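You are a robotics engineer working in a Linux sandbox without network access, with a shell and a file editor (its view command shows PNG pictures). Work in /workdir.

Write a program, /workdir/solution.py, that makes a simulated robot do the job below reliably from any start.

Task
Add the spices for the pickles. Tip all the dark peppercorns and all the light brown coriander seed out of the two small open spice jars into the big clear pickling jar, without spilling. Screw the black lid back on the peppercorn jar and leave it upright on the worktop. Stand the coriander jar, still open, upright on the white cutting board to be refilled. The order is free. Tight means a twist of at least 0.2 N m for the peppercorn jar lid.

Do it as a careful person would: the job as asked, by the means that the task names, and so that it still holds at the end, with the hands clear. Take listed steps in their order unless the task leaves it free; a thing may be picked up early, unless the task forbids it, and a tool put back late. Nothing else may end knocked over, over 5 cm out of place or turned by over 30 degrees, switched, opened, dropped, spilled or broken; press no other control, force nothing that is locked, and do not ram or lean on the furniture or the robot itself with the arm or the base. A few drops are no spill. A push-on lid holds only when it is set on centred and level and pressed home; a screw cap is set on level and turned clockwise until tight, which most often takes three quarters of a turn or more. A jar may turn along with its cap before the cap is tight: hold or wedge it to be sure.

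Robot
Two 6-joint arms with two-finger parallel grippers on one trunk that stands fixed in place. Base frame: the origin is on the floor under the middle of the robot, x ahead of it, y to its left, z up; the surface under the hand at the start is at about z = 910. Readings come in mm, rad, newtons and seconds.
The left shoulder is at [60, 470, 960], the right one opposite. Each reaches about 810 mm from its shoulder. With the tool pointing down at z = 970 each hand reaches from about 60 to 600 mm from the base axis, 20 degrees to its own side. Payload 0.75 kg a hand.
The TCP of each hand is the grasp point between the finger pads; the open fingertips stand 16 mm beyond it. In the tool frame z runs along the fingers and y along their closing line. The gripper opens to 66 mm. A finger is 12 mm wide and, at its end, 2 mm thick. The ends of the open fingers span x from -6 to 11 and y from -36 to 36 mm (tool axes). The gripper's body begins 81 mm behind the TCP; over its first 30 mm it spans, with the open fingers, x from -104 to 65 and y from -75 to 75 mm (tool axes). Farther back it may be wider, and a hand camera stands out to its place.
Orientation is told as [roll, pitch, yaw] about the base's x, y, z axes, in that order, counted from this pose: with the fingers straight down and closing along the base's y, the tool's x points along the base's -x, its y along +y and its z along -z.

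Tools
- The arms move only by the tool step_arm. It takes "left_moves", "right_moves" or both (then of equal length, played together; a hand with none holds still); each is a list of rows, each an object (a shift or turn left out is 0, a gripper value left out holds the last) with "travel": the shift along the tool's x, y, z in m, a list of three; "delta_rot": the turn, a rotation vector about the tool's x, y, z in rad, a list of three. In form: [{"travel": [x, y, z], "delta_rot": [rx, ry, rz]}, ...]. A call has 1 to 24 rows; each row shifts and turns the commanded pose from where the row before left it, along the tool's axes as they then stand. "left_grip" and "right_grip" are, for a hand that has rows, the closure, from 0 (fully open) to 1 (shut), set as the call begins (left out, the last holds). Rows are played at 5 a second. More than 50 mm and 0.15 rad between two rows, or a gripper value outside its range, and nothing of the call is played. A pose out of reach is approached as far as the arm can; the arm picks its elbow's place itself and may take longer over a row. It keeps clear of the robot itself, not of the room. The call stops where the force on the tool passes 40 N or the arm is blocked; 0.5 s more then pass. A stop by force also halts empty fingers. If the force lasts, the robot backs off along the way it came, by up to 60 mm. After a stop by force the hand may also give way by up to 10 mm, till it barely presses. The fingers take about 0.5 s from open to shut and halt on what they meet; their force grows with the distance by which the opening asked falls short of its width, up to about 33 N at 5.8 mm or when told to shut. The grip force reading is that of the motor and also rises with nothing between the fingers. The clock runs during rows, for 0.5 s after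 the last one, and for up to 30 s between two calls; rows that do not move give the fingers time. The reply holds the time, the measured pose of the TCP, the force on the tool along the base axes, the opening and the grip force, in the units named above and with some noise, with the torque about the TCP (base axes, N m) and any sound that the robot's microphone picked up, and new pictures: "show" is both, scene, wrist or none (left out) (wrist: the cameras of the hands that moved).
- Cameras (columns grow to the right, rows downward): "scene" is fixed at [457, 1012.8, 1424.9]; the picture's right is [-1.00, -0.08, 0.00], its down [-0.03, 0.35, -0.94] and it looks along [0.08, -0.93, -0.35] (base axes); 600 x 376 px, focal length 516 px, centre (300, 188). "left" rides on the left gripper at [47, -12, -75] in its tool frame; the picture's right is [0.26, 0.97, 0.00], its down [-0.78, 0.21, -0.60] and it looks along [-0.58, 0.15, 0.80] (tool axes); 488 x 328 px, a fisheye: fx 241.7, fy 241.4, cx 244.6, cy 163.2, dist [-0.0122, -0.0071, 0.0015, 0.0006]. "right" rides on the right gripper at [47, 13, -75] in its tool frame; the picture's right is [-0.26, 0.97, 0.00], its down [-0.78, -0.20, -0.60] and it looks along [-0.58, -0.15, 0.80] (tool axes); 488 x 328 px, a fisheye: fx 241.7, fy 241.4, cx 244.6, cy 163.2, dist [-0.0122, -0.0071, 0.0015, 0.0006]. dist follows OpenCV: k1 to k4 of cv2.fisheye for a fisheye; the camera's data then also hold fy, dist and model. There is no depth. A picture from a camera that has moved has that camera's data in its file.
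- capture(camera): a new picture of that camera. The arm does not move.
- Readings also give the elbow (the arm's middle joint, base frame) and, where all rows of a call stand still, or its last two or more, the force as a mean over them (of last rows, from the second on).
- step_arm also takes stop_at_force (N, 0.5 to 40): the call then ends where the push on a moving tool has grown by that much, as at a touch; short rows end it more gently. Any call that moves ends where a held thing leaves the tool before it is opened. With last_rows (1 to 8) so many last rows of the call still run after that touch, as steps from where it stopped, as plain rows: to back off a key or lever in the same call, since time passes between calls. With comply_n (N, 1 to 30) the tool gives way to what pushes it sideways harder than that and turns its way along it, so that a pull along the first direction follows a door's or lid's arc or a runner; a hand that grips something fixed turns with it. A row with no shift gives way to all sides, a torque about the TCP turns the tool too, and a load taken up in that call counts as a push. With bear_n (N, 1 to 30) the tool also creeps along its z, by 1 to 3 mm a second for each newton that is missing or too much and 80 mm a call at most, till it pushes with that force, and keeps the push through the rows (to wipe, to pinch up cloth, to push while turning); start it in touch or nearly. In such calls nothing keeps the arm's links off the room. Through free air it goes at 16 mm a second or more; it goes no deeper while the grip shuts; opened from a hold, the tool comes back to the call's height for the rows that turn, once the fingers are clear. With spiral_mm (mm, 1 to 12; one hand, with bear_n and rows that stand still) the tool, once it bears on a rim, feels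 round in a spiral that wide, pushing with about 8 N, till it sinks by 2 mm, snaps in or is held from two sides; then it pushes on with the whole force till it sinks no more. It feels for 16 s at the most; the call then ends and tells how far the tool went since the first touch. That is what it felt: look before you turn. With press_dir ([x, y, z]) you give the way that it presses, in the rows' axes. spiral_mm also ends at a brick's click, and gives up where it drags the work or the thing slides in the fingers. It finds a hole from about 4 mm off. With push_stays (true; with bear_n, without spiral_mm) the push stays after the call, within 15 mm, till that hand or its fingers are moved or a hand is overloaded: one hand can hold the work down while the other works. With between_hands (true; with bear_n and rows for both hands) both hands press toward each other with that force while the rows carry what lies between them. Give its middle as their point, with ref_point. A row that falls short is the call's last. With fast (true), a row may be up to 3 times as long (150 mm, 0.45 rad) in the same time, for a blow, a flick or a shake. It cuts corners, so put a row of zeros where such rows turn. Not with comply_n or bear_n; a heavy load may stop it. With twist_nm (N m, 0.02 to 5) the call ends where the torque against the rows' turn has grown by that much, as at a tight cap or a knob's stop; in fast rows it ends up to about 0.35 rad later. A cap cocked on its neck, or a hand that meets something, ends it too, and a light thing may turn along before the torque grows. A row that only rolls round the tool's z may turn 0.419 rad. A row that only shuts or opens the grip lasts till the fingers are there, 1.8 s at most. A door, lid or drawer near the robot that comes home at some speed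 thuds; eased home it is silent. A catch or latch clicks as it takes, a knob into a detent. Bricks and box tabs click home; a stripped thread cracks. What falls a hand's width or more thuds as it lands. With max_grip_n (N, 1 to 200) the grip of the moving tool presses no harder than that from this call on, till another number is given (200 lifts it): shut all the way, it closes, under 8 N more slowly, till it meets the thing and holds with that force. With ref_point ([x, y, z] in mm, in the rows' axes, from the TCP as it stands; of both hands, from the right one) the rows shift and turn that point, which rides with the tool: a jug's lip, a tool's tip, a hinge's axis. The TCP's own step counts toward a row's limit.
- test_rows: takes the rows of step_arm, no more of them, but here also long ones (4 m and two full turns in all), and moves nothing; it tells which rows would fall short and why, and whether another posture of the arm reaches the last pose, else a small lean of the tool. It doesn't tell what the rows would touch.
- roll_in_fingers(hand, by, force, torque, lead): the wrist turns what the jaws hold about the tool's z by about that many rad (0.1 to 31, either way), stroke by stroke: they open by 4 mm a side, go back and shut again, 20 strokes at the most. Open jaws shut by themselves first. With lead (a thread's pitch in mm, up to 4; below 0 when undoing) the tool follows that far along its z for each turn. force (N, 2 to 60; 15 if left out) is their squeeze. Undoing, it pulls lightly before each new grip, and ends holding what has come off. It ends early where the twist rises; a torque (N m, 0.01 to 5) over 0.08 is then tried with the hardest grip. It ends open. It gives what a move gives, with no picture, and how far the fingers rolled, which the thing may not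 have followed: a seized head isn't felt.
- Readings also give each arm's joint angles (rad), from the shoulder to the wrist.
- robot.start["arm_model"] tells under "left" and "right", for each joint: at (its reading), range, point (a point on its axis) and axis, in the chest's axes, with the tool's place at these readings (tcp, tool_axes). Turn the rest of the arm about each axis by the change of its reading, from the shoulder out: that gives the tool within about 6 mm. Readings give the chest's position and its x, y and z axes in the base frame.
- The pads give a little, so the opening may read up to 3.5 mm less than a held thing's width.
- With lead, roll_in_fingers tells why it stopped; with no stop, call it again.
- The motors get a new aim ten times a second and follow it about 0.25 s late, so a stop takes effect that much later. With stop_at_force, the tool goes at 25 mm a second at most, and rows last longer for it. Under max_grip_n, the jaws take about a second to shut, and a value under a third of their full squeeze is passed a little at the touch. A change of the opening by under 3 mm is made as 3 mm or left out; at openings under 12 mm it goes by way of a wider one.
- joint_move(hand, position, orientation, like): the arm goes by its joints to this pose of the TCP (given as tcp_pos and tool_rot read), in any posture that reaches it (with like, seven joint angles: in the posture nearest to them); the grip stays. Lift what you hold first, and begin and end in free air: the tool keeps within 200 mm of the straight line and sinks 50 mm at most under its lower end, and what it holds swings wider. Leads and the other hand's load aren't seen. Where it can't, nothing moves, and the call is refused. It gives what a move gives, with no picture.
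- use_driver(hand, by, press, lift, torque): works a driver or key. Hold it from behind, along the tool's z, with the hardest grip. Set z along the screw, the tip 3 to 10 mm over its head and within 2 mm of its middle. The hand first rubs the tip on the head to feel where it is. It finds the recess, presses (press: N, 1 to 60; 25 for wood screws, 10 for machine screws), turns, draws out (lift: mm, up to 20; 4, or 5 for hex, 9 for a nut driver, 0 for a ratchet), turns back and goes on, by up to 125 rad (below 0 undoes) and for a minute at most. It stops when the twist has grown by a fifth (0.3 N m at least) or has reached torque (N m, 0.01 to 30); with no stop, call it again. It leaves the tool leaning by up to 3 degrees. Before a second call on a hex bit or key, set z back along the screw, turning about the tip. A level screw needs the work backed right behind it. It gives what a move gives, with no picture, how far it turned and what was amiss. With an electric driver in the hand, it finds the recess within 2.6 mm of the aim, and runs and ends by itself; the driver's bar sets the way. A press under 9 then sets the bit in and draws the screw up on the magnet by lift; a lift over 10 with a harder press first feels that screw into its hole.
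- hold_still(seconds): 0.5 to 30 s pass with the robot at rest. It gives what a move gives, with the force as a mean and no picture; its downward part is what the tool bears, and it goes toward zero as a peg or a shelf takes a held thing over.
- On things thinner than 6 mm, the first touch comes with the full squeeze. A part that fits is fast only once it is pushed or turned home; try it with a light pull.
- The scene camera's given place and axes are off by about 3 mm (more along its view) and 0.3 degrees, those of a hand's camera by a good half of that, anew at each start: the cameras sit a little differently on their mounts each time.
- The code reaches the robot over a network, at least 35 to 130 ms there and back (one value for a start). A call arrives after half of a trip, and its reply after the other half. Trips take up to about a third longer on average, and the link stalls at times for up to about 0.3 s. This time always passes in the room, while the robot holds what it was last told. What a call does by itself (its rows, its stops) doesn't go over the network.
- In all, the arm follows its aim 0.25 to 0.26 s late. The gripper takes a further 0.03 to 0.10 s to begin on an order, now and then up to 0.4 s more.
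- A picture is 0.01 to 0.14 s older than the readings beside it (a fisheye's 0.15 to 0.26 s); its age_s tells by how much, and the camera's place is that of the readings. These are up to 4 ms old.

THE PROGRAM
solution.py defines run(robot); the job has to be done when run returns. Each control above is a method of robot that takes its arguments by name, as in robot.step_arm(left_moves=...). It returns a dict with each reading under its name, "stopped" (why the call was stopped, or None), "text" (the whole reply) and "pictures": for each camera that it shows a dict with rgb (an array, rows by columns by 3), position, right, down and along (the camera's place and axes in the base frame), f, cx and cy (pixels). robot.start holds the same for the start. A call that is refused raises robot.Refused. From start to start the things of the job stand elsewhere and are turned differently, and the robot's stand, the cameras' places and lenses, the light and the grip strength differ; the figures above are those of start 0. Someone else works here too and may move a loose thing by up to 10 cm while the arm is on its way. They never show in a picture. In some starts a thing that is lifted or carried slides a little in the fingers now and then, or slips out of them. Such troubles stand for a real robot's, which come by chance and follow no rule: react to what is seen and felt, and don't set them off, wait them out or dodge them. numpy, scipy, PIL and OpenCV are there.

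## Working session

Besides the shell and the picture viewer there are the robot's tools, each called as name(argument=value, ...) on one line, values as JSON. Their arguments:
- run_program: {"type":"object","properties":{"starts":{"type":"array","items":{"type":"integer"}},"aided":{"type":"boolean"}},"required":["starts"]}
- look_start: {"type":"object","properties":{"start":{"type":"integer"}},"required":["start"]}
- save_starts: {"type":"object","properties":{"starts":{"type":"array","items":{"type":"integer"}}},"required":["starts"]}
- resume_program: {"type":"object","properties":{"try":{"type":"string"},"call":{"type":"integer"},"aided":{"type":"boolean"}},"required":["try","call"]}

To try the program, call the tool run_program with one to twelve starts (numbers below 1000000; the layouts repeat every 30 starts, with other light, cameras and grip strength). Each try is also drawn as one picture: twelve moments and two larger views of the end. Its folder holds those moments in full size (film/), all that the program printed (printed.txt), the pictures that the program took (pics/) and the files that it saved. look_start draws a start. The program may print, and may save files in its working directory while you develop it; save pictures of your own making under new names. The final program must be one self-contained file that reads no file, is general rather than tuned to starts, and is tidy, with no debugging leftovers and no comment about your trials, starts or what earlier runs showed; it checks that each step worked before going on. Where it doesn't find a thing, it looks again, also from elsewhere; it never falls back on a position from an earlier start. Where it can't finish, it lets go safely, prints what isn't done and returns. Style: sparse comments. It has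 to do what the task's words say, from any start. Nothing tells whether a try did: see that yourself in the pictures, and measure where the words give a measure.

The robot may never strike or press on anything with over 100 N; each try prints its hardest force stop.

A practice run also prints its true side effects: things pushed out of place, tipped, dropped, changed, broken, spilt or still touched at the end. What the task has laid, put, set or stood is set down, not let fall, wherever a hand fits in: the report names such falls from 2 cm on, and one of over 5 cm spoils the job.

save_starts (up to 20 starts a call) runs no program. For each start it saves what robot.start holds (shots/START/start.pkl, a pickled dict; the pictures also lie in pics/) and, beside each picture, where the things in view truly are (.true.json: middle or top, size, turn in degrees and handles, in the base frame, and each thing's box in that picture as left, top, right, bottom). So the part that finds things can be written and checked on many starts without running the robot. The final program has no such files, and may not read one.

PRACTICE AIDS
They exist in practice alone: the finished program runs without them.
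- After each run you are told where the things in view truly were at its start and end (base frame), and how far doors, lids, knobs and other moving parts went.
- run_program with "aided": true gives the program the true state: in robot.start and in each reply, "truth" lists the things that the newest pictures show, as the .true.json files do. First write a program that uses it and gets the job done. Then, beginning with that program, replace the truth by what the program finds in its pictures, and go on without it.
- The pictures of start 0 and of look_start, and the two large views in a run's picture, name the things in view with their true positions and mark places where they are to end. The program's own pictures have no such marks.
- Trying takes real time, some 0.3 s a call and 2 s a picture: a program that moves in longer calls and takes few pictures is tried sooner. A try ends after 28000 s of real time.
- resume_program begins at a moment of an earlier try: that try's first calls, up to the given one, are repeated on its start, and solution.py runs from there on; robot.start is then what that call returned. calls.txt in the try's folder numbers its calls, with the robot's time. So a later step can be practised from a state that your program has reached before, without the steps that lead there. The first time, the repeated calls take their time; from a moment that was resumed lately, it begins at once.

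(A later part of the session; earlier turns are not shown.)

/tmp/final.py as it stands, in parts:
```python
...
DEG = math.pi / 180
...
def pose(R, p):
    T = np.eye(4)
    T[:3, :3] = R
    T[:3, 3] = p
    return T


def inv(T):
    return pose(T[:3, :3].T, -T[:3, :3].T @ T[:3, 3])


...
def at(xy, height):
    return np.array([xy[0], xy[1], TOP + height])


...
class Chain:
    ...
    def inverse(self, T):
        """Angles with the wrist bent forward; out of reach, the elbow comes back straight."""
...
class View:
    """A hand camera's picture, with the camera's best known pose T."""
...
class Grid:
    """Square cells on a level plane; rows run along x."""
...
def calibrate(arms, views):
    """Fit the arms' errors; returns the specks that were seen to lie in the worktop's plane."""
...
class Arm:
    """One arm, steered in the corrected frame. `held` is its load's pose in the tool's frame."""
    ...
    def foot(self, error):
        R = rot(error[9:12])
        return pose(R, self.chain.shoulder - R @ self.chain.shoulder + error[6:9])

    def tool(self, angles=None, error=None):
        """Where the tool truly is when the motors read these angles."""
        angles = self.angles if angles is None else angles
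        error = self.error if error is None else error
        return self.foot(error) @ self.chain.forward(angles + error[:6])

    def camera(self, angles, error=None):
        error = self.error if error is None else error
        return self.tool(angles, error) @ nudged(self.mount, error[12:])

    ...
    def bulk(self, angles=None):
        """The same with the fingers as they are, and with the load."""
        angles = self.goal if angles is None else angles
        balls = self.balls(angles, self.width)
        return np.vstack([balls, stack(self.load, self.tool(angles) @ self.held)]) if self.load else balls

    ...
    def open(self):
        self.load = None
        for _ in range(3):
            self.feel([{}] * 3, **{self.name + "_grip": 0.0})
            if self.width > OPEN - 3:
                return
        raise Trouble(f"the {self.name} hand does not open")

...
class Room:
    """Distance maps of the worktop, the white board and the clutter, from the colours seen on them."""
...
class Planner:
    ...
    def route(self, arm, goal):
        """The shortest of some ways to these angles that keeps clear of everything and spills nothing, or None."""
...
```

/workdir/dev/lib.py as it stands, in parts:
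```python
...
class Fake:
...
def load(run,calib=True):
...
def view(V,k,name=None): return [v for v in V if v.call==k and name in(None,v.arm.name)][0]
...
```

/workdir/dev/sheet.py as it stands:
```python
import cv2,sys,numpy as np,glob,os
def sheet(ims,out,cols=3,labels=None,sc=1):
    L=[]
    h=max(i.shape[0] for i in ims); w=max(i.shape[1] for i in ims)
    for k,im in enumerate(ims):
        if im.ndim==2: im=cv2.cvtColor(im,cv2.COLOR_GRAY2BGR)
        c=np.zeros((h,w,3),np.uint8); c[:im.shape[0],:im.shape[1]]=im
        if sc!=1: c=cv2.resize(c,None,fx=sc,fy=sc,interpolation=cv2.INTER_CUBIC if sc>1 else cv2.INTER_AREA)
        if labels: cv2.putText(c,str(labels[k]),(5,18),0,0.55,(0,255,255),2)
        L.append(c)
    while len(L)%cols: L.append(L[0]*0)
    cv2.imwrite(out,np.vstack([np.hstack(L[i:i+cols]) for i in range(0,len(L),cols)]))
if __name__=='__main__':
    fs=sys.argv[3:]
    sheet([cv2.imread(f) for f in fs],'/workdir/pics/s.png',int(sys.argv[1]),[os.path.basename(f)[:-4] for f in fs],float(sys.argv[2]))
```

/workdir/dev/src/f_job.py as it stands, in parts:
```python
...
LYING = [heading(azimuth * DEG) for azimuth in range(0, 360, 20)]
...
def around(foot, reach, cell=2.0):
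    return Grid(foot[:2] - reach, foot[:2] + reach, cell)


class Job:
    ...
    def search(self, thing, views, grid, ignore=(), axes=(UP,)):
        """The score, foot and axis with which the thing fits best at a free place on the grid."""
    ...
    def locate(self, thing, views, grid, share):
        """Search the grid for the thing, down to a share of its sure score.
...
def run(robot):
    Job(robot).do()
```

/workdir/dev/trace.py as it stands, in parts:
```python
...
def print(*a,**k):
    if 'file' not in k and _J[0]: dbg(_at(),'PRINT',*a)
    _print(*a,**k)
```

run_program(starts=[300,301,303,305,306,310,314,316,319,323,326,328], aided=false)

```text
start 300: the program ran to its end; ended at 619 s after 321 calls; force stops 0; side effects: none; picture: runs/034_start300/film.png
truly, at the start (base frame, mm): peppercorn jar middle [492.0, 271.0, 956.0], turned 98.0 degrees; pickling jar middle [494.0, 95.0, 1005.0], turned -160.0 degrees; coriander jar middle [398.0, -175.0, 956.0], turned -99.0 degrees; peppercorn jar lid middle [380.0, 170.0, 917.0], turned -90.0 degrees; pickling cucumber middle [610.0, -287.0, 934.0], turned -132.0 degrees; top drawer middle [509.0, 478.0, 784.0], slid to 0.0 (shut 0.0, open 475.0); jar lid middle [650.0, 390.0, 916.0], turned -90.0 degrees
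truly, at the end (base frame, mm): peppercorn jar middle [345.0, 195.0, 956.0], turned 53.0 degrees; pickling jar middle [494.0, 95.0, 1005.0], turned -160.0 degrees; coriander jar middle [634.0, -417.0, 966.0], turned -109.0 degrees; cutting board top [699.0, -310.0, 920.0], turned -90.0 degrees; peppercorn jar lid middle [345.0, 195.0, 999.0], turned 104.0 degrees; pickling cucumber middle [610.0, -287.0, 934.0], turned -132.0 degrees; jar lid middle [650.0, 390.0, 916.0], turned -90.0 degrees
truly, parts that move: top drawer slides from 0 (shut) to 475 (open) mm: 0 at the start, 0 to 0 on the way, 0 at the end; kitchen scale tare button slides from 0 (shut) to 2 (open) mm: -0 at the start, -0 to -0 on the way, -0 at the end; browning dial turns from 0 (shut) to 250 (open) degrees: 0 at the start, 0 to 0 on the way, 0 at the end; second drawer slides from 0 (shut) to 475 (open) mm: 0 at the start, 0 to 0 on the way, 0 at the end
Trouble: stopped in row 5 (right hand): the held thing left the tool; the commanded pose is now the measured one
The lid holds a twist of 0.66 N m.
All done.

start 301: the program ran to its end; ended at 536 s after 275 calls; force stops 0; side effects: none; picture: runs/034_start301/film.png
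truly, at the start (base frame, mm): peppercorn jar middle [438.0, 269.0, 956.0], turned 65.0 degrees; pickling jar middle [408.0, 15.0, 1005.0], turned -177.0 degrees; coriander jar middle [374.0, -153.0, 956.0], turned 25.0 degrees; cutting board top [649.0, -360.0, 920.0], turned -90.0 degrees; pickling cucumber middle [560.0, -337.0, 934.0], turned -132.0 degrees; kitchen scale tare button middle [574.0, 565.0, 929.0], slid to -0.0 (shut 0.0, open 2.0); pickling cucumber middle [536.0, -239.0, 935.0], turned -112.0 degrees; jar lid middle [600.0, 340.0, 916.0], turned -90.0 degrees; top drawer middle [459.0, 428.0, 784.0], slid to 0.0 (shut 0.0, open 475.0); pickling cucumber middle [567.0, -255.0, 934.0], turned -113.0 degrees; peppercorn jar lid middle [330.0, 120.0, 917.0], turned -90.0 degrees; cutting board middle [649.0, -379.0, 915.0], turned -89.0 degrees; pickling cucumber middle [661.0, -361.0, 935.0], turned -174.0 degrees
truly, at the end (base frame, mm): peppercorn jar middle [320.0, 246.0, 956.0], turned 44.0 degrees; pickling jar middle [408.0, 15.0, 1005.0], turned -177.0 degrees; coriander jar middle [609.0, -462.0, 966.0], turned 14.0 degrees; cutting board top [649.0, -360.0, 920.0], turned -90.0 degrees; peppercorn jar lid middle [320.0, 246.0, 999.0], turned -103.0 degrees; pickling cucumber middle [560.0, -337.0, 934.0], turned -132.0 degrees; pickling cucumber middle [536.0, -239.0, 935.0], turned -112.0 degrees; jar lid middle [600.0, 340.0, 916.0], turned -90.0 degrees; pickling cucumber middle [567.0, -255.0, 934.0], turned -113.0 degrees; top drawer middle [459.0, 428.0, 784.0], slid to 0.0 (shut 0.0, open 475.0); cutting board middle [649.0, -379.0, 915.0], turned -90.0 degrees; pickling cucumber middle [661.0, -361.0, 935.0], turned -174.0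 degrees; pickling cucumber middle [659.0, -313.0, 936.0], turned 173.0 degrees
truly, parts that move: kitchen scale tare button slides from 0 (shut) to 2 (open) mm: -0 at the start, -0 to -0 on the way, -0 at the end; top drawer slides from 0 (shut) to 475 (open) mm: 0 at the start, 0 to 0 on the way, 0 at the end; browning dial turns from 0 (shut) to 250 (open) degrees: 0 at the start, 0 to 0 on the way, 0 at the end; cancel button slides from 0 (shut) to 2 (open) mm: -0 at the start, -0 to -0 on the way, -0 at the end
The lid holds a twist of 0.30 N m.
All done.

start 303: the program ran to its end; ended at 514 s after 283 calls; force stops 0; side effects: none; picture: runs/034_start303/film.png
truly, at the start (base frame, mm): peppercorn jar middle [410.0, 227.0, 956.0], turned 93.0 degrees; pickling jar middle [472.0, 14.0, 1005.0], turned 79.0 degrees; coriander jar middle [465.0, -210.0, 956.0], turned 103.0 degrees; cutting board top [699.0, -360.0, 920.0], turned -90.0 degrees; pickling cucumber middle [610.0, -337.0, 934.0], turned -132.0 degrees; pickling cucumber middle [586.0, -239.0, 935.0], turned -112.0 degrees; top drawer middle [509.0, 428.0, 784.0], slid to 0.0 (shut 0.0, open 475.0); peppercorn jar lid middle [380.0, 120.0, 917.0], turned -90.0 degrees; pickling cucumber middle [617.0, -255.0, 934.0], turned -113.0 degrees; jar lid middle [650.0, 340.0, 916.0], turned -90.0 degrees
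truly, at the end (base frame, mm): peppercorn jar middle [414.0, 195.0, 956.0], turned 110.0 degrees; pickling jar middle [472.0, 14.0, 1005.0], turned 80.0 degrees; coriander jar middle [629.0, -474.0, 966.0], turned 96.0 degrees; cutting board top [699.0, -360.0, 920.0], turned -90.0 degrees; peppercorn jar lid middle [414.0, 195.0, 999.0], turned 131.0 degrees; pickling cucumber middle [610.0, -337.0, 934.0], turned -132.0 degrees; pickling cucumber middle [586.0, -239.0, 935.0], turned -112.0 degrees; pickling cucumber middle [617.0, -255.0, 934.0], turned -113.0 degrees
truly, parts that move: top drawer slides from 0 (shut) to 475 (open) mm: 0 at the start, 0 to 0 on the way, 0 at the end; kitchen scale tare button slides from 0 (shut) to 2 (open) mm: -0 at the start, -0 to -0 on the way, -0 at the end; browning dial turns from 0 (shut) to 250 (open) degrees: 0 at the start, 0 to 0 on the way, 0 at the end; cancel button slides from 0 (shut) to 2 (open) mm: -0 at the start, -0 to -0 on the way, -0 at the end
The lid holds a twist of 0.43 N m.
All done.

start 305: the program ran to its end; ended at 444 s after 247 calls; force stops 0; side effects: none; picture: runs/034_start305/film.png
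truly, at the start (base frame, mm): peppercorn jar middle [500.0, 226.0, 956.0], turned 37.0 degrees; pickling jar middle [519.0, 62.0, 1005.0], turned 91.0 degrees; coriander jar middle [487.0, -173.0, 956.0], turned 34.0 degrees; peppercorn jar lid middle [430.0, 220.0, 917.0], turned -90.0 degrees
truly, at the end (base frame, mm): peppercorn jar middle [357.0, 151.0, 956.0], turned 29.0 degrees; pickling jar middle [519.0, 62.0, 1005.0], turned 91.0 degrees; coriander jar middle [693.0, -359.0, 966.0], turned 15.0 degrees; cutting board top [749.0, -260.0, 920.0], turned -90.0 degrees; peppercorn jar lid middle [357.0, 151.0, 999.0], turned 31.0 degrees
truly, parts that move: kitchen scale tare button slides from 0 (shut) to 2 (open) mm: -0 at the start, -0 to -0 on the way, -0 at the end; top drawer slides from 0 (shut) to 475 (open) mm: 0 at the start, 0 to 0 on the way, 0 at the end; second drawer slides from 0 (shut) to 475 (open) mm: 0 at the start, 0 to 0 on the way, 0 at the end
The lid holds a twist of 0.37 N m.
All done.

start 306: the program ran to its end; ended at 520 s after 279 calls; force stops 0; side effects: none; picture: runs/034_start306/film.png
truly, at the start (base frame, mm): peppercorn jar middle [445.0, 140.0, 956.0], turned -60.0 degrees; pickling jar middle [550.0, -64.0, 1005.0], turned -169.0 degrees; coriander jar middle [540.0, -268.0, 956.0], turned -39.0 degrees; cutting board top [749.0, -460.0, 920.0], turned -90.0 degrees; coriander jar lid middle [405.0, -180.0, 917.0], turned -90.0 degrees; pickling cucumber middle [636.0, -339.0, 935.0], turned -112.0 degrees; pickling cucumber middle [660.0, -437.0, 934.0], turned -132.0 degrees; pickling cucumber middle [667.0, -355.0, 934.0], turned -113.0 degrees
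truly, at the end (base frame, mm): peppercorn jar middle [417.0, 170.0, 956.0], turned -59.0 degrees; pickling jar middle [550.0, -64.0, 1005.0], turned -169.0 degrees; coriander jar middle [716.0, -568.0, 966.0], turned -3.0 degrees; cutting board top [749.0, -460.0, 920.0], turned -90.0 degrees; peppercorn jar lid middle [417.0, 170.0, 999.0], turned 29.0 degrees; coriander jar lid middle [405.0, -180.0, 917.0], turned -90.0 degrees; pickling cucumber middle [636.0, -339.0, 935.0], turned -112.0 degrees; pickling cucumber middle [660.0, -437.0, 934.0], turned -132.0 degrees; pickling cucumber middle [667.0, -355.0, 934.0], turned -113.0 degrees
truly, parts that move: kitchen scale tare button slides from 0 (shut) to 2 (open) mm: -0 at the start, -0 to -0 on the way, -0 at the end; browning dial turns from 0 (shut) to 250 (open) degrees: 0 at the start, 0 to 0 on the way, 0 at the end; cancel button slides from 0 (shut) to 2 (open) mm: -0 at the start, -0 to -0 on the way, -0 at the end; top drawer slides from 0 (shut) to 475 (open) mm: 0 at the start, 0 to 0 on the way, 0 at the end; second drawer slides from 0 (shut) to 475 (open) mm: 0 at the start, 0 to 0 on the way, 0 at the end
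The lid holds a twist of 0.41 N m.
All done.

start 310: the program ran to its end; ended at 628 s after 322 calls; force stops 0; side effects: none; picture: runs/034_start310/film.png
truly, at the start (base frame, mm): peppercorn jar middle [547.0, 301.0, 956.0], turned -65.0 degrees; pickling jar middle [558.0, 56.0, 1005.0], turned -86.0 degrees; coriander jar middle [452.0, -210.0, 956.0], turned 138.0 degrees; cutting board top [749.0, -360.0, 920.0], turned -90.0 degrees; peppercorn jar lid middle [430.0, 120.0, 917.0], turned -90.0 degrees; pickling cucumber middle [660.0, -337.0, 934.0], turned -132.0 degrees; kitchen scale tare button middle [674.0, 565.0, 929.0], slid to -0.0 (shut 0.0, open 2.0)
truly, at the end (base frame, mm): peppercorn jar middle [381.0, 228.0, 956.0], turned -87.0 degrees; pickling jar middle [558.0, 56.0, 1005.0], turned -85.0 degrees; coriander jar middle [703.0, -466.0, 966.0], turned 136.0 degrees; cutting board top [749.0, -360.0, 920.0], turned -90.0 degrees; peppercorn jar lid middle [381.0, 228.0, 999.0], turned 116.0 degrees; pickling cucumber middle [660.0, -337.0, 934.0], turned -132.0 degrees
truly, parts that move: kitchen scale tare button slides from 0 (shut) to 2 (open) mm: -0 at the start, -0 to -0 on the way, -0 at the end; browning dial turns from 0 (shut) to 250 (open) degrees: 0 at the start, 0 to 0 on the way, 0 at the end; cancel button slides from 0 (shut) to 2 (open) mm: -0 at the start, -0 to -0 on the way, -0 at the end; top drawer slides from 0 (shut) to 475 (open) mm: 0 at the start, 0 to 0 on the way, 0 at the end; second drawer slides from 0 (shut) to 475 (open) mm: 0 at the start, 0 to 0 on the way, 0 at the end
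The lid holds a twist of 0.34 N m.
All done.

start 314: the program ran to its end; ended at 600 s after 315 calls; force stops 0; side effects: none; picture: runs/034_start314/film.png
truly, at the start (base frame, mm): peppercorn jar middle [387.0, 239.0, 956.0], turned 91.0 degrees; pickling jar middle [489.0, 118.0, 1005.0], turned 104.0 degrees; coriander jar middle [476.0, -170.0, 956.0], turned -111.0 degrees; cutting board top [699.0, -310.0, 920.0], turned -90.0 degrees; peppercorn jar lid middle [380.0, 170.0, 917.0], turned -90.0 degrees; pickling cucumber middle [610.0, -287.0, 934.0], turned -132.0 degrees; top drawer middle [509.0, 478.0, 784.0], slid to 0.0 (shut 0.0, open 475.0); jar lid middle [650.0, 390.0, 916.0], turned -90.0 degrees
truly, at the end (base frame, mm): peppercorn jar middle [339.0, 222.0, 956.0], turned 106.0 degrees; pickling jar middle [489.0, 118.0, 1005.0], turned 104.0 degrees; coriander jar middle [641.0, -418.0, 966.0], turned -81.0 degrees; cutting board top [699.0, -310.0, 920.0], turned -90.0 degrees; peppercorn jar lid middle [339.0, 222.0, 999.0], turned 104.0 degrees; pickling cucumber middle [610.0, -287.0, 934.0], turned -132.0 degrees; jar lid middle [650.0, 390.0, 916.0], turned -90.0 degrees
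truly, parts that move: top drawer slides from 0 (shut) to 475 (open) mm: 0 at the start, 0 to 0 on the way, 0 at the end; kitchen scale tare button slides from 0 (shut) to 2 (open) mm: -0 at the start, -0 to -0 on the way, -0 at the end; browning dial turns from 0 (shut) to 250 (open) degrees: 0 at the start, 0 to 0 on the way, 0 at the end; cancel button slides from 0 (shut) to 2 (open) mm: -0 at the start, -0 to -0 on the way, -0 at the end; second drawer slides from 0 (shut) to 475 (open) mm: 0 at the start, 0 to 0 on the way, 0 at the end
The lid holds a twist of 0.46 N m.
All done.

start 316: the program ran to its end; ended at 506 s after 267 calls; force stops 0; side effects: none; picture: runs/034_start316/film.png
truly, at the start (base frame, mm): peppercorn jar middle [426.0, 324.0, 956.0], turned 52.0 degrees; pickling jar middle [463.0, 87.0, 1005.0], turned 96.0 degrees; coriander jar middle [391.0, -109.0, 956.0], turned -179.0 degrees; peppercorn jar lid middle [380.0, 220.0, 917.0], turned -90.0 degrees; jar lid middle [650.0, 440.0, 916.0], turned -90.0 degrees; top drawer middle [509.0, 528.0, 784.0], slid to 0.0 (shut 0.0, open 475.0); pickling cucumber middle [610.0, -237.0, 934.0], turned -132.0 degrees
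truly, at the end (base frame, mm): peppercorn jar middle [317.0, 166.0, 956.0], turned 34.0 degrees; pickling jar middle [463.0, 87.0, 1005.0], turned 96.0 degrees; coriander jar middle [634.0, -370.0, 966.0], turned 157.0 degrees; peppercorn jar lid middle [317.0, 166.0, 999.0], turned -2.0 degrees; jar lid middle [650.0, 440.0, 916.0], turned -90.0 degrees; pickling cucumber middle [610.0, -237.0, 934.0], turned -132.0 degrees
truly, parts that move: top drawer slides from 0 (shut) to 475 (open) mm: 0 at the start, 0 to 0 on the way, 0 at the end; kitchen scale tare button slides from 0 (shut) to 2 (open) mm: -0 at the start, -0 to -0 on the way, -0 at the end; second drawer slides from 0 (shut) to 475 (open) mm: 0 at the start, 0 to 0 on the way, 0 at the end
The lid holds a twist of 0.30 N m.
All done.

start 319: the program ran to its end; ended at 574 s after 303 calls; force stops 0; side effects: none; picture: runs/034_start319/film.png
truly, at the start (base frame, mm): peppercorn jar middle [432.0, 358.0, 956.0], turned -71.0 degrees; pickling jar middle [466.0, 102.0, 1005.0], turned -163.0 degrees; coriander jar middle [372.0, -87.0, 956.0], turned 1.0 degrees; cutting board top [699.0, -260.0, 920.0], turned -90.0 degrees; peppercorn jar lid middle [380.0, 220.0, 917.0], turned -90.0 degrees; jar lid middle [650.0, 440.0, 916.0], turned -90.0 degrees; top drawer middle [509.0, 528.0, 784.0], slid to 0.0 (shut 0.0, open 475.0); kitchen scale tare button middle [624.0, 665.0, 929.0], slid to -0.0 (shut 0.0, open 2.0); pickling cucumber middle [610.0, -237.0, 934.0], turned -132.0 degrees
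truly, at the end (base frame, mm): peppercorn jar middle [327.0, -160.0, 956.0], turned -108.0 degrees; pickling jar middle [466.0, 102.0, 1005.0], turned -162.0 degrees; coriander jar middle [648.0, -363.0, 966.0], turned -28.0 degrees; cutting board top [699.0, -260.0, 920.0], turned -90.0 degrees; peppercorn jar lid middle [327.0, -160.0, 999.0], turned -31.0 degrees; top drawer middle [509.0, 528.0, 784.0], slid to 0.0 (shut 0.0, open 475.0)
truly, parts that move: top drawer slides from 0 (shut) to 475 (open) mm: 0 at the start, 0 to 0 on the way, 0 at the end; kitchen scale tare button slides from 0 (shut) to 2 (open) mm: -0 at the start, -0 to -0 on the way, -0 at the end; browning dial turns from 0 (shut) to 250 (open) degrees: 0 at the start, 0 to 0 on the way, 0 at the end; second drawer slides from 0 (shut) to 475 (open) mm: 0 at the start, 0 to 0 on the way, 0 at the end; left pantry cupboard door turns from 0 (shut) to 108 (open) degrees: 0 at the start, 0 to 0 on the way, 0 at the end
Trouble: the peppercorn jar has been moved
The lid holds a twist of 0.36 N m.
All done.

start 323: the program ran to its end; ended at 1450 s after 572 calls; force stops 0; side effects: pepper jar tipped; picture: runs/034_start323/film.png
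truly, at the start (base frame, mm): peppercorn jar middle [377.0, 297.0, 956.0], turned 136.0 degrees; pickling jar middle [500.0, 172.0, 1005.0], turned 78.0 degrees; coriander jar middle [517.0, 58.0, 956.0], turned -84.0 degrees; cutting board top [699.0, -260.0, 920.0], turned -90.0 degrees; peppercorn jar lid middle [380.0, 220.0, 917.0], turned -90.0 degrees; jar lid middle [650.0, 440.0, 916.0], turned -90.0 degrees; top drawer middle [509.0, 528.0, 784.0], slid to 0.0 (shut 0.0, open 475.0); pickling cucumber middle [610.0, -237.0, 934.0], turned -132.0 degrees
truly, at the end (base frame, mm): peppercorn jar middle [367.0, 235.0, 945.0], turned 174.0 degrees; pickling jar middle [500.0, 172.0, 1005.0], turned 78.0 degrees; coriander jar middle [639.0, -363.0, 966.0], turned -106.0 degrees; cutting board top [699.0, -260.0, 920.0], turned -90.0 degrees; peppercorn jar lid middle [389.0, 210.0, 918.0], turned -93.0 degrees; jar lid middle [650.0, 440.0, 916.0], turned -90.0 degrees; top drawer middle [509.0, 528.0, 784.0], slid to 0.0 (shut 0.0, open 475.0); kitchen scale tare button middle [624.0, 665.0, 929.0], slid to -0.0 (shut 0.0, open 2.0)
truly, parts that move: top drawer slides from 0 (shut) to 475 (open) mm: 0 at the start, 0 to 0 on the way, 0 at the end; kitchen scale tare button slides from 0 (shut) to 2 (open) mm: -0 at the start, -0 to -0 on the way, -0 at the end; second drawer slides from 0 (shut) to 475 (open) mm: 0 at the start, 0 to 0 on the way, 0 at the end
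Trouble: the black lid is not seen where it was
Trouble: the black lid is not found
Trouble: the black lid is not found
Trouble: the black lid is not found
Trouble: the black lid is not found
Trouble: the peppercorn jar is not found
Trouble: the peppercorn jar is not found
Trouble: the peppercorn jar is not found
Trouble: the peppercorn jar is not found
Trouble: the peppercorn jar is not found
Not done: screw the lid on the peppercorn jar.

start 326: the program ran to its end; ended at 539 s after 279 calls; force stops 0; side effects: none; picture: runs/034_start326/film.png
truly, at the start (base frame, mm): peppercorn jar middle [316.0, 126.0, 956.0], turned 77.0 degrees; pickling jar middle [451.0, -8.0, 1005.0], turned 97.0 degrees; coriander jar middle [378.0, -310.0, 956.0], turned -160.0 degrees; cutting board top [649.0, -460.0, 920.0], turned -90.0 degrees; pickling cucumber middle [560.0, -437.0, 934.0], turned -132.0 degrees; pickling cucumber middle [536.0, -339.0, 935.0], turned -112.0 degrees; kitchen scale tare button middle [574.0, 465.0, 929.0], slid to -0.0 (shut 0.0, open 2.0); pickling cucumber middle [567.0, -355.0, 934.0], turned -113.0 degrees; coriander jar lid middle [305.0, -180.0, 917.0], turned -90.0 degrees; cutting board middle [649.0, -479.0, 915.0], turned -89.0 degrees; pickling cucumber middle [661.0, -461.0, 935.0], turned -174.0 degrees; pickling cucumber middle [659.0, -413.0, 936.0], turned 173.0 degrees; kitchen scale middle [660.0, 520.0, 919.0], turned -90.0 degrees; pickling cucumber middle [673.0, -375.0, 936.0], turned 166.0 degrees; jar lid middle [600.0, 240.0, 916.0], turned -90.0 degrees
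truly, at the end (base frame, mm): peppercorn jar middle [344.0, 136.0, 956.0], turned 80.0 degrees; pickling jar middle [451.0, -8.0, 1005.0], turned 97.0 degrees; coriander jar middle [612.0, -561.0, 966.0], turned -156.0 degrees; cutting board top [649.0, -460.0, 920.0], turned -90.0 degrees; pickling cucumber middle [560.0, -437.0, 934.0], turned -132.0 degrees; pickling cucumber middle [536.0, -339.0, 935.0], turned -112.0 degrees; pickling cucumber middle [567.0, -355.0, 934.0], turned -113.0 degrees; peppercorn jar lid middle [344.0, 136.0, 999.0], turned -150.0 degrees; coriander jar lid middle [305.0, -180.0, 917.0], turned -90.0 degrees; cutting board middle [649.0, -479.0, 915.0], turned -89.0 degrees; pickling cucumber middle [661.0, -461.0, 935.0], turned -174.0 degrees; pickling cucumber middle [659.0, -413.0, 936.0], turned 173.0 degrees; kitchen scale middle [660.0, 520.0, 919.0], turned -90.0 degrees; pickling cucumber middle [673.0, -375.0, 936.0], turned 166.0 degrees
truly, parts that move: kitchen scale tare button slides from 0 (shut) to 2 (open) mm: -0 at the start, -0 to -0 on the way, -0 at the end; top drawer slides from 0 (shut) to 475 (open) mm: 0 at the start, 0 to 0 on the way, 0 at the end; browning dial turns from 0 (shut) to 250 (open) degrees: 0 at the start, 0 to 0 on the way, 0 at the end
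The lid holds a twist of 0.35 N m.
All done.

start 328: the program ran to its end; ended at 530 s after 290 calls; force stops 0; side effects: none; picture: runs/034_start328/film.png
truly, at the start (base frame, mm): peppercorn jar middle [414.0, 299.0, 956.0], turned -157.0 degrees; pickling jar middle [502.0, 119.0, 1005.0], turned -176.0 degrees; coriander jar middle [488.0, -35.0, 956.0], turned 64.0 degrees; peppercorn jar lid middle [380.0, 220.0, 917.0], turned -90.0 degrees; jar lid middle [650.0, 440.0, 916.0], turned -90.0 degrees; top drawer middle [509.0, 528.0, 784.0], slid to 0.0 (shut 0.0, open 475.0); pickling cucumber middle [610.0, -237.0, 934.0], turned -132.0 degrees
truly, at the end (base frame, mm): peppercorn jar middle [320.0, 106.0, 956.0], turned -65.0 degrees; pickling jar middle [502.0, 119.0, 1005.0], turned -176.0 degrees; coriander jar middle [645.0, -366.0, 966.0], turned -61.0 degrees; cutting board top [699.0, -260.0, 920.0], turned -90.0 degrees; peppercorn jar lid middle [320.0, 106.0, 999.0], turned -56.0 degrees; jar lid middle [650.0, 440.0, 916.0], turned -90.0 degrees
truly, parts that move: top drawer slides from 0 (shut) to 475 (open) mm: 0 at the start, 0 to 0 on the way, 0 at the end; kitchen scale tare button slides from 0 (shut) to 2 (open) mm: -0 at the start, -0 to -0 on the way, -0 at the end; left pantry cupboard door turns from 0 (shut) to 108 (open) degrees: 0 at the start, 0 to 0 on the way, 0 at the end; browning dial turns from 0 (shut) to 250 (open) degrees: 0 at the start, 0 to 0 on the way, 0 at the end; second drawer slides from 0 (shut) to 475 (open) mm: 0 at the start, 0 to 0 on the way, 0 at the end
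The lid holds a twist of 0.42 N m.
All done.
```

```bash
cd /workdir/runs/034_start323; ls; ls film; ls pics | grep png | tr '\n' ' ' | cut -c1-1500; echo; sed -n 140,200p calls.txt | cut -c1-200
```

```text
calls.txt
film
film.png
pics
printed.txt
solution.py
00_0s.png
01_37s.png
02_75s.png
03_162s.png
04_231s.png
05_326s.png
06_469s.png
07_657s.png
08_862s.png
09_1075s.png
10_1264s.png
11_1450s.png
000_left.png 000_right.png 000_scene.png 001_left.png 003_left.png 007_left.png 011_left.png 013_left.png 016_left.png 020_left.png 023_left.png 025_left.png 028_right.png 030_right.png 034_right.png 037_right.png 039_right.png 042_right.png 046_right.png 049_right.png 051_right.png 056_right.png 061_right.png 065_right.png 072_right.png 079_right.png 084_left.png 089_left.png 093_left.png 098_right.png 104_left.png 105_right.png 116_left.png 118_left.png 121_left.png 126_left.png 133_left.png 138_right.png 143_right.png 147_right.png 155_right.png 161_right.png 166_left.png 170_left.png 175_left.png 179_right.png 183_left.png 185_right.png 195_left.png 197_left.png 199_left.png 203_left.png 211_left.png 214_left.png 217_left.png 221_left.png 224_left.png 226_left.png 229_left.png 233_left.png 235_left.png 238_left.png 242_left.png 244_left.png 246_left.png 249_left.png 251_left.png 253_left.png 256_right.png 258_right.png 260_right.png 263_right.png 265_right.png 267_right.png 271_right.png 273_right.png 275_right.png 279_left.png 281_left.png 284_left.png 286_left.png 288_left.png 290_left.png 293_left.png 295_left.png 297_left.png 300_right.png 302_right.png 304_right.png 307_right.png 309_right.png 311_right.png 315_right.png 317_right.png 319_right.png 323_left.png 325_left.png 327_left.png 330_left.png 332_left.png 334_left.png 337_left.png 339_left.png 341_left.png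 343_right.png 345_right.png 348_right.png 350_right.png 352_right.png 354_right.png 357_right.png 359_rig

140 323.0 s step_arm
141 324.8 s step_arm
142 326.3 s step_arm
143 327.2 s step_arm
144 328.7 s step_arm
145 330.1 s step_arm
146 334.8 s step_arm
147 335.6 s step_arm
148 339.1 s step_arm
149 341.5 s step_arm
150 342.8 s step_arm
151 343.6 s step_arm
152 344.6 s step_arm
153 346.1 s step_arm
154 350.8 s step_arm
155 355.4 s step_arm
156 356.7 s step_arm
157 358.1 s step_arm
158 359.4 s step_arm
159 360.6 s step_arm
160 362.1 s step_arm
161 362.9 s step_arm
162 366.8 s step_arm
163 367.7 s step_arm
164 369.9 s step_arm
165 370.8 s step_arm
166 375.3 s step_arm
167 395.4 s step_arm
168 396.2 s step_arm
169 397.6 s step_arm
170 398.8 s step_arm
171 400.1 s step_arm
172 401.4 s step_arm
173 402.9 s step_arm
174 404.3 s step_arm
175 406.2 s step_arm
176 407.1 s step_arm
177 412.8 s step_arm
178 415.0 s step_arm
179 415.9 s step_arm
180 418.2 s step_arm
181 419.1 s step_arm
182 424.7 s step_arm
183 426.0 s step_arm
184 427.2 s step_arm
185 428.1 s step_arm
186 433.7 s step_arm
187 434.6 s step_arm
188 435.4 s step_arm
189 438.7 s step_arm
190 439.5 s step_arm
191 444.4 s step_arm
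192 445.3 s step_arm
193 446.7 s hold_still
194 447.8 s hold_still
195 450.5 s step_arm
196 451.3 s step_arm
197 455.0 s step_arm
198 455.9 s step_arm
199 461.3 s step_arm
200 462.2 s step_arm
```

View /workdir/runs/034_start323/film.png

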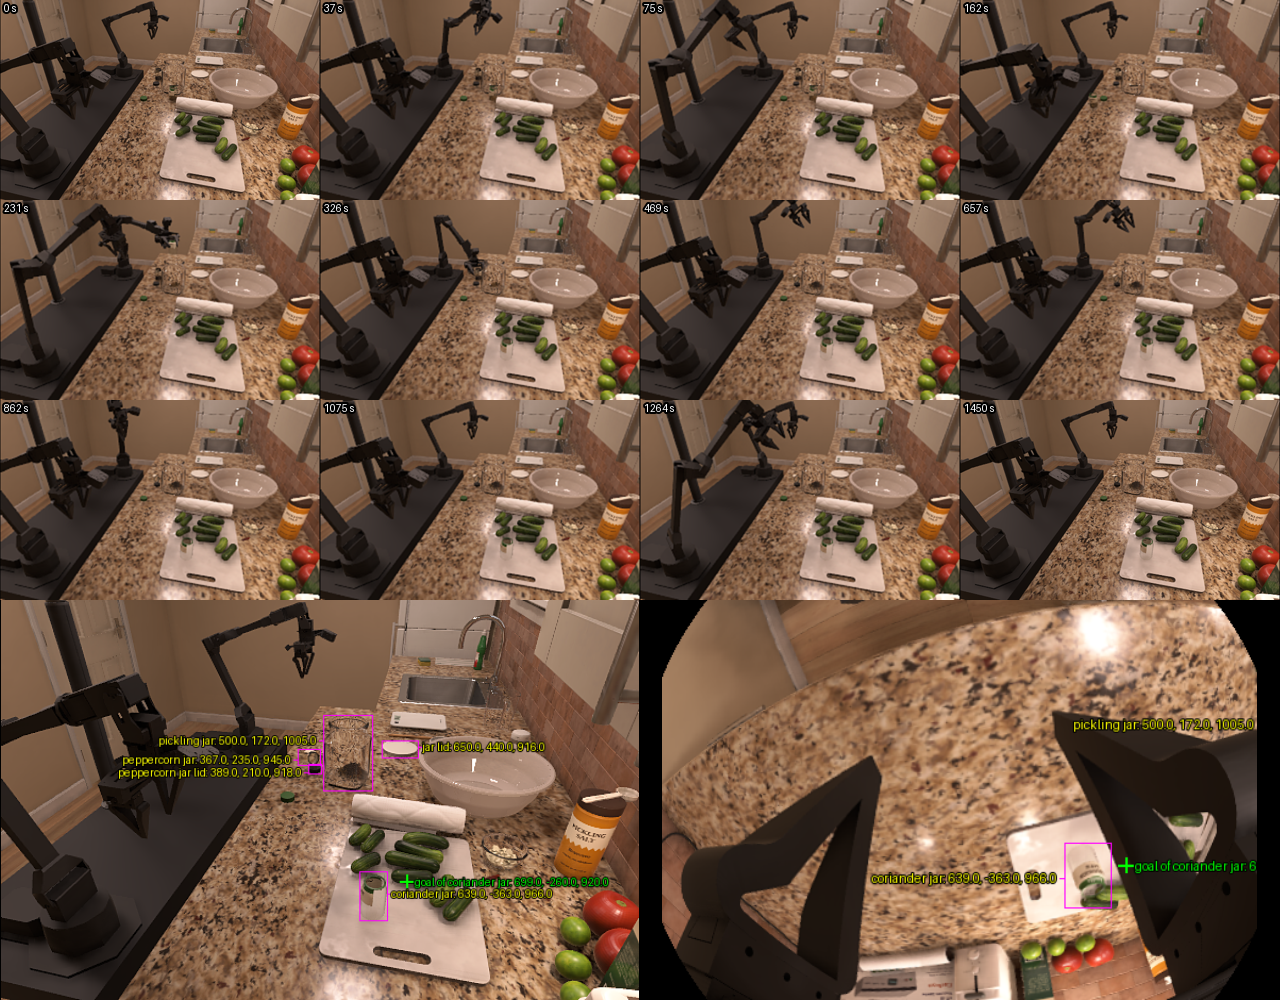

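```bash
cd /workdir/dev; cat > t99.py <<'E'
import sys,cv2,glob,numpy as np
ims=[]
for k in sys.argv[2:]:
    f=glob.glob('/workdir/runs/%s/pics/%03d_*.png'%(sys.argv[1],int(k)))[0]; im=(255*(cv2.imread(f)/255.)**.75).astype(np.uint8); cv2.putText(im,f.split('/')[-1],(5,20),0,.6,(0,255,0),2); ims.append(im)
while len(ims)%3: ims.append(0*ims[0])
cv2.imwrite('/workdir/pics/s.png',np.vstack([np.hstack(ims[i:i+3]) for i in range(0,len(ims),3)]))
E
python3 t99.py 034_start323 195 197 199 203 211 214 217 221 224 226 229 233; cd ../runs/034_start323; cat pics/211_left.json; ls pics | head -8; sed -n 165,200p calls.txt | tr '\n' ';'
```

```text
{"position": [256.9, 471.9, 961.7], "right": [0.8294, 0.5173, -0.2108], "down": [0.0216, 0.3473, 0.9375], "along": [0.5582, -0.7822, 0.2768], "f": 241.7, "cx": 244.6, "cy": 163.2, "fy": 241.4, "dist": [-0.0122, -0.0071, 0.0015, 0.0006], "model": "fisheye", "age_s": 0.19}000_left.json
000_left.png
000_right.json
000_right.png
000_scene.json
000_scene.png
001_left.json
001_left.png
165 370.8 s step_arm;166 375.3 s step_arm;167 395.4 s step_arm;168 396.2 s step_arm;169 397.6 s step_arm;170 398.8 s step_arm;171 400.1 s step_arm;172 401.4 s step_arm;173 402.9 s step_arm;174 404.3 s step_arm;175 406.2 s step_arm;176 407.1 s step_arm;177 412.8 s step_arm;178 415.0 s step_arm;179 415.9 s step_arm;180 418.2 s step_arm;181 419.1 s step_arm;182 424.7 s step_arm;183 426.0 s step_arm;184 427.2 s step_arm;185 428.1 s step_arm;186 433.7 s step_arm;187 434.6 s step_arm;188 435.4 s step_arm;189 438.7 s step_arm;190 439.5 s step_arm;191 444.4 s step_arm;192 445.3 s step_arm;193 446.7 s hold_still;194 447.8 s hold_still;195 450.5 s step_arm;196 451.3 s step_arm;197 455.0 s step_arm;198 455.9 s step_arm;199 461.3 s step_arm;200 462.2 s step_arm;
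```

View /workdir/pics/s.png

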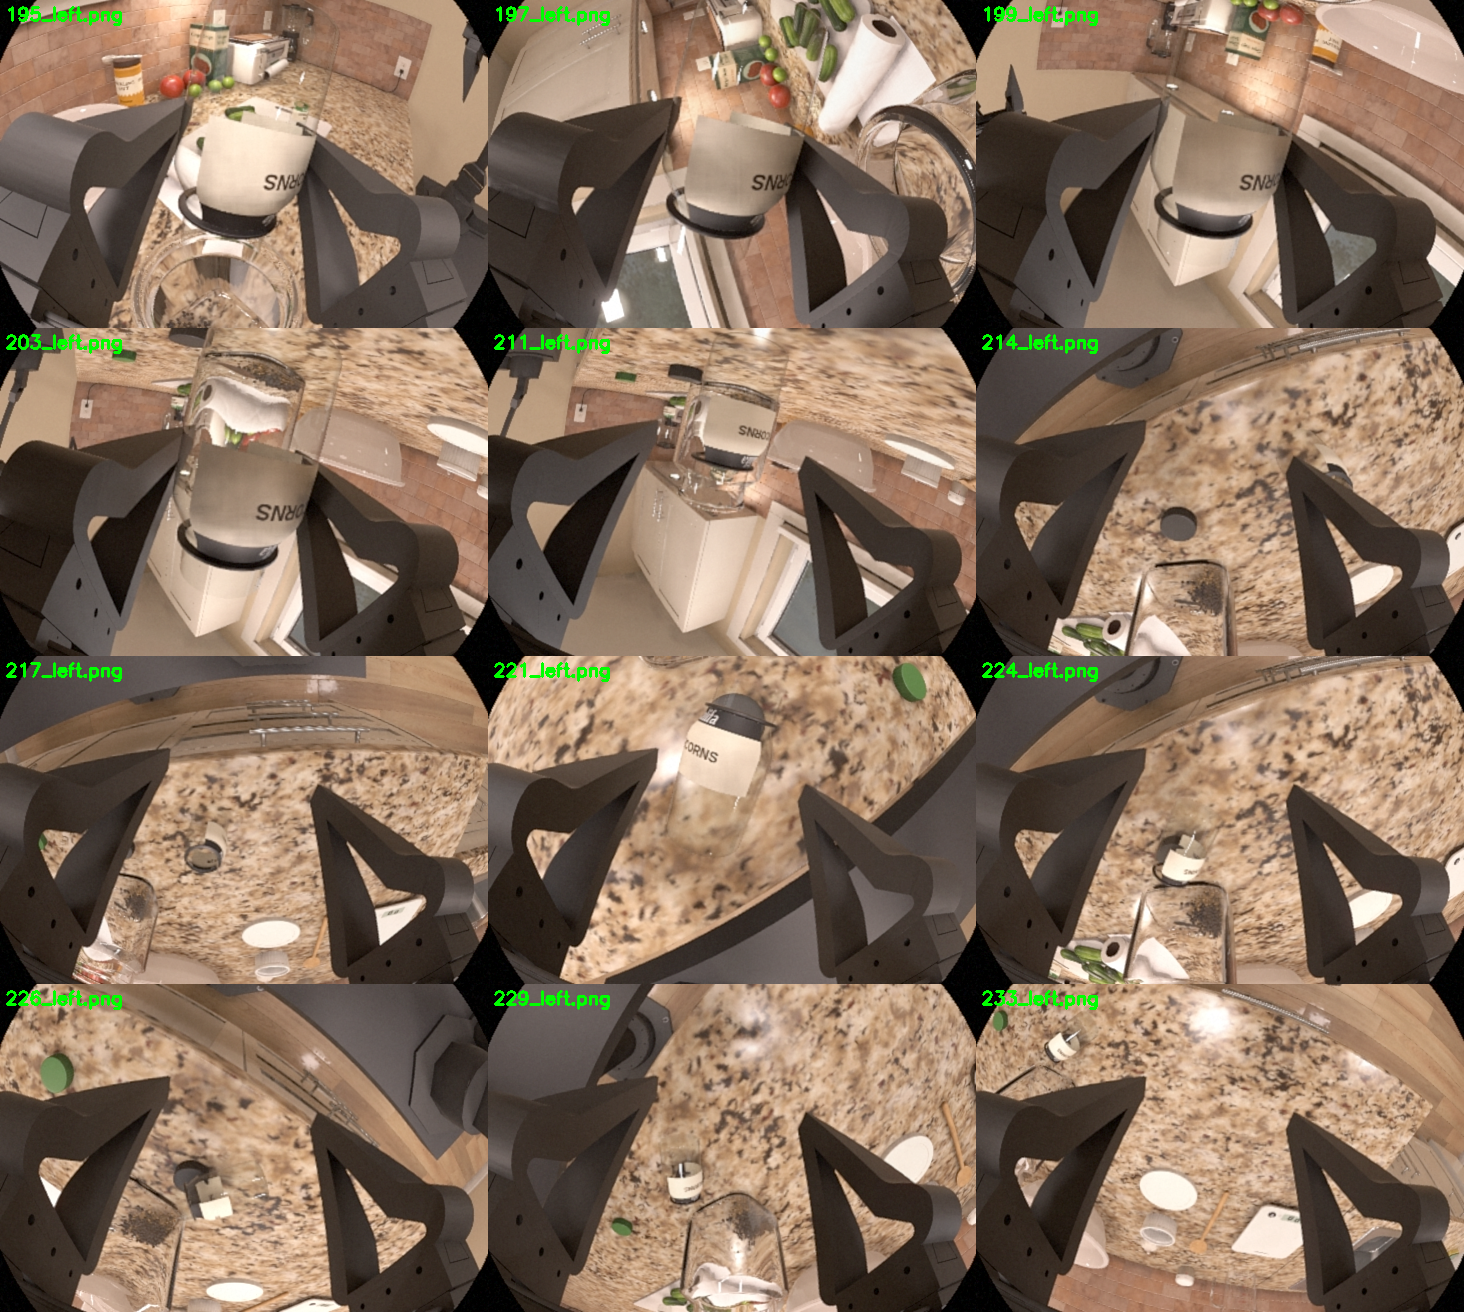

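save_starts(starts=[323])

```text
shots/323: start.pkl, pics/000_scene.true.json, pics/000_right.true.json, pics/000_left.true.json
```

```bash
cd /workdir/dev; cat >> lib.py <<'E'
def load_plain(run):
    st=pickle.load(open('/workdir/shots/%s/start.pkl'%run.split('start')[1],'rb'))
    arms=[Arm(Fake(st),h) for h in('left','right')]; V=[]
    for f in sorted(glob.glob(f'/workdir/runs/{run}/pics/*.png'))[3:]:
        p=json.load(open(f[:-3]+'json')); p['rgb']=cv2.imread(f)[...,::-1]; a=arms['right' in f.split('/')[-1]]
        u,_,vt=np.linalg.svd(np.column_stack([p[k] for k in('right','down','along')]))
        v=View(p,a,a.chain.inverse(pose(u@vt,p['position'])@inv(a.mount))); v.call=int(f.split('/')[-1][:3]); V.append(v)
    sp=calibrate(arms,V[:18])
    for v in V[18:]: v.T=v.arm.camera(v.angles)
    J=Job(Fake(st)); J.arms[:]=arms; J.plan.room=Room(V[:18],sp)
    for th in J.things[:5]: J.locate(th,V[:18],Grid((200,-680),(760,560),4.0),0.55)
    return J,V
E
cat > t100.py <<'E'
exec(open('lib.py').read())
J,V=load_plain('034_start323'); print([(t.name,t.foot) for t in J.things]); a=J.arms[0]
J.coriander.foot=at((640,-368),10); J.pepper.full=False
for k in 203,211,214,217,221:
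    v=view(V,k); print(k,a.tool(v.angles)[:3,3],a.tool(v.angles)[:3,2],v.angles/DEG)
for k in 211,214,217: print(k,J.search(J.pepper,[view(V,k)],around(at((340,330),0),80)))
J.pepper.foot=J.search(J.pepper,[view(V,217)],around(at((340,330),0),80))[1]
a.goal=view(V,217).angles; path=J.plan.route(a,view(V,221).angles)
for q in path:
    b=a.bulk(q); g=np.linalg.norm((b[:,:2]-J.pepper.foot[:2]),axis=1)-24; up=b[:,2]-1003
    free=np.hypot(np.maximum(g,0),np.maximum(up,0))+np.minimum(np.maximum(g,up),0)-b[:,3]
    print(a.tool(q)[:3,3],'gap to jar %.0f'%free.min(),'ball',np.argmin(free),b[np.argmin(free)])
J.lid.unsure=True
vs=[view(V,k) for k in(224,226,229)]
print(J.search(J.pepper,vs,around(at((360,250),0),100),axes=LYING)); print(J.search(J.pepper,vs,around(at((360,250),0),100)))
E
export OMP_NUM_THREADS=1; python3 t100.py
```

```text
[('pickling jar', array([509.5, 164. , 910. ])), ('black lid', array([389.5, 214.1, 910. ])), ('green lid', array([361.5,  14.9, 910. ])), ('coriander jar', array([523.7,  50.5, 910. ])), ('peppercorn jar', array([388., 292., 910.])), ('capped jar', None)]
203 [ 363.09  359.59 1006.14] [ 0.53 -0.78 -0.33] [ 11.86  -5.28 135.22 -84.55  65.04 129.43]
211 [323.08 412.49 980.13] [ 0.52 -0.78 -0.34] [ 30.85  -3.72 140.24 -73.9   78.09 137.32]
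214 [ 284.95  308.25 1037.  ] [-0.04  0.03 -1.  ] [-36.44  -1.9   97.33   3.71  91.08   4.95]
217 [ 232.67  417.36 1091.38] [-0.04  0.01 -1.  ] [-17.92 -20.43 101.79   3.8  104.73   6.14]
221 [365.19 239.82 987.77] [ 0.33 -0.33 -0.88] [ -35.24    1.6   108.07   -3.47   46.52 -162.23]
211 (np.float64(0.2829602635887567), array([355.8, 366.7, 910. ]), array([0., 0., 1.]))
214 (np.float64(0.21423039842140132), array([344. , 255.6, 910. ]), array([0., 0., 1.]))
217 (np.float64(0.32145566294022204), array([356.8, 362.4, 910. ]), array([0., 0., 1.]))
[ 240.05  411.86 1087.31] gap to jar 122 ball 9 [ 229.62  378.32 1077.55    6.  ]
[ 247.26  406.21 1083.24] gap to jar 111 ball 9 [ 240.3   371.73 1073.64    6.  ]
[ 254.28  400.41 1079.19] gap to jar 100 ball 9 [ 250.86  365.32 1069.88    6.  ]
[ 261.12  394.48 1075.14] gap to jar 90 ball 9 [ 261.28  359.11 1066.26    6.  ]
[ 267.77  388.41 1071.11] gap to jar 80 ball 9 [ 271.51  353.11 1062.76    6.  ]
[ 274.23  382.23 1067.09] gap to jar 71 ball 9 [ 281.51  347.34 1059.39    6.  ]
[ 280.5   375.93 1063.09] gap to jar 63 ball 9 [ 291.25  341.79 1056.1     6.  ]
[ 286.58  369.53 1059.1 ] gap to jar 57 ball 9 [ 300.69  336.48 1052.9     6.  ]
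[ 292.47  363.04 1055.13] gap to jar 51 ball 9 [ 309.8   331.41 1049.75    6.  ]
[ 298.16  356.46 1051.17] gap to jar 46 ball 9 [ 318.54  326.57 1046.62    6.  ]
[ 303.65  349.8  1047.24] gap to jar 42 ball 9 [ 326.89  321.95 1043.51    6.  ]
[ 308.95  343.08 1043.33] gap to jar 39 ball 9 [ 334.81  317.55 1040.38    6.  ]
[ 314.05  336.3  1039.44] gap to jar 38 ball 9 [ 342.29  313.35 1037.2     6.  ]
[ 318.95  329.47 1035.58] gap to jar 37 ball 9 [ 349.3   309.33 1033.96    6.  ]
[ 323.66  322.6  1031.73] gap to jar 37 ball 9 [ 355.83  305.47 1030.64    6.  ]
[ 328.17  315.7  1027.92] gap to jar 38 ball 9 [ 361.85  301.74 1027.2     6.  ]
[ 332.49  308.77 1024.13] gap to jar 40 ball 9 [ 367.36  298.12 1023.64    6.  ]
[ 336.61  301.82 1020.36] gap to jar 43 ball 9 [ 372.34  294.57 1019.94    6.  ]
[ 340.54  294.86 1016.62] gap to jar 46 ball 9 [ 376.8   291.06 1016.09    6.  ]
[ 344.27  287.91 1012.91] gap to jar 48 ball 10 [ 380.81  292.46 1026.84    7.  ]
[ 347.82  280.96 1009.23] gap to jar 49 ball 11 [ 386.14  295.14 1039.81   13.  ]
[ 351.18  274.02 1005.57] gap to jar 48 ball 11 [ 388.34  293.05 1034.93   13.  ]
[ 354.35  267.11 1001.95] gap to jar 47 ball 13 [ 389.72  299.93 1052.06   21.  ]
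[357.33 260.23 998.36] gap to jar 44 ball 13 [ 390.22  298.43 1046.3    21.  ]
[360.13 253.38 994.8 ] gap to jar 41 ball 13 [ 390.1   296.66 1040.28   21.  ]
[362.75 246.57 991.26] gap to jar 39 ball 13 [ 389.39  294.55 1034.02   21.  ]
[365.19 239.82 987.77] gap to jar 37 ball 13 [ 388.14  292.06 1027.56   21.  ]
(np.float64(0.22464994356078247), array([447.96, 239.3 , 934.  ]), array([-0.93, -0.37,  0.  ]))
(np.float64(0.0898535784590664), array([312. , 192.8, 910. ]), array([0., 0., 1.]))
```

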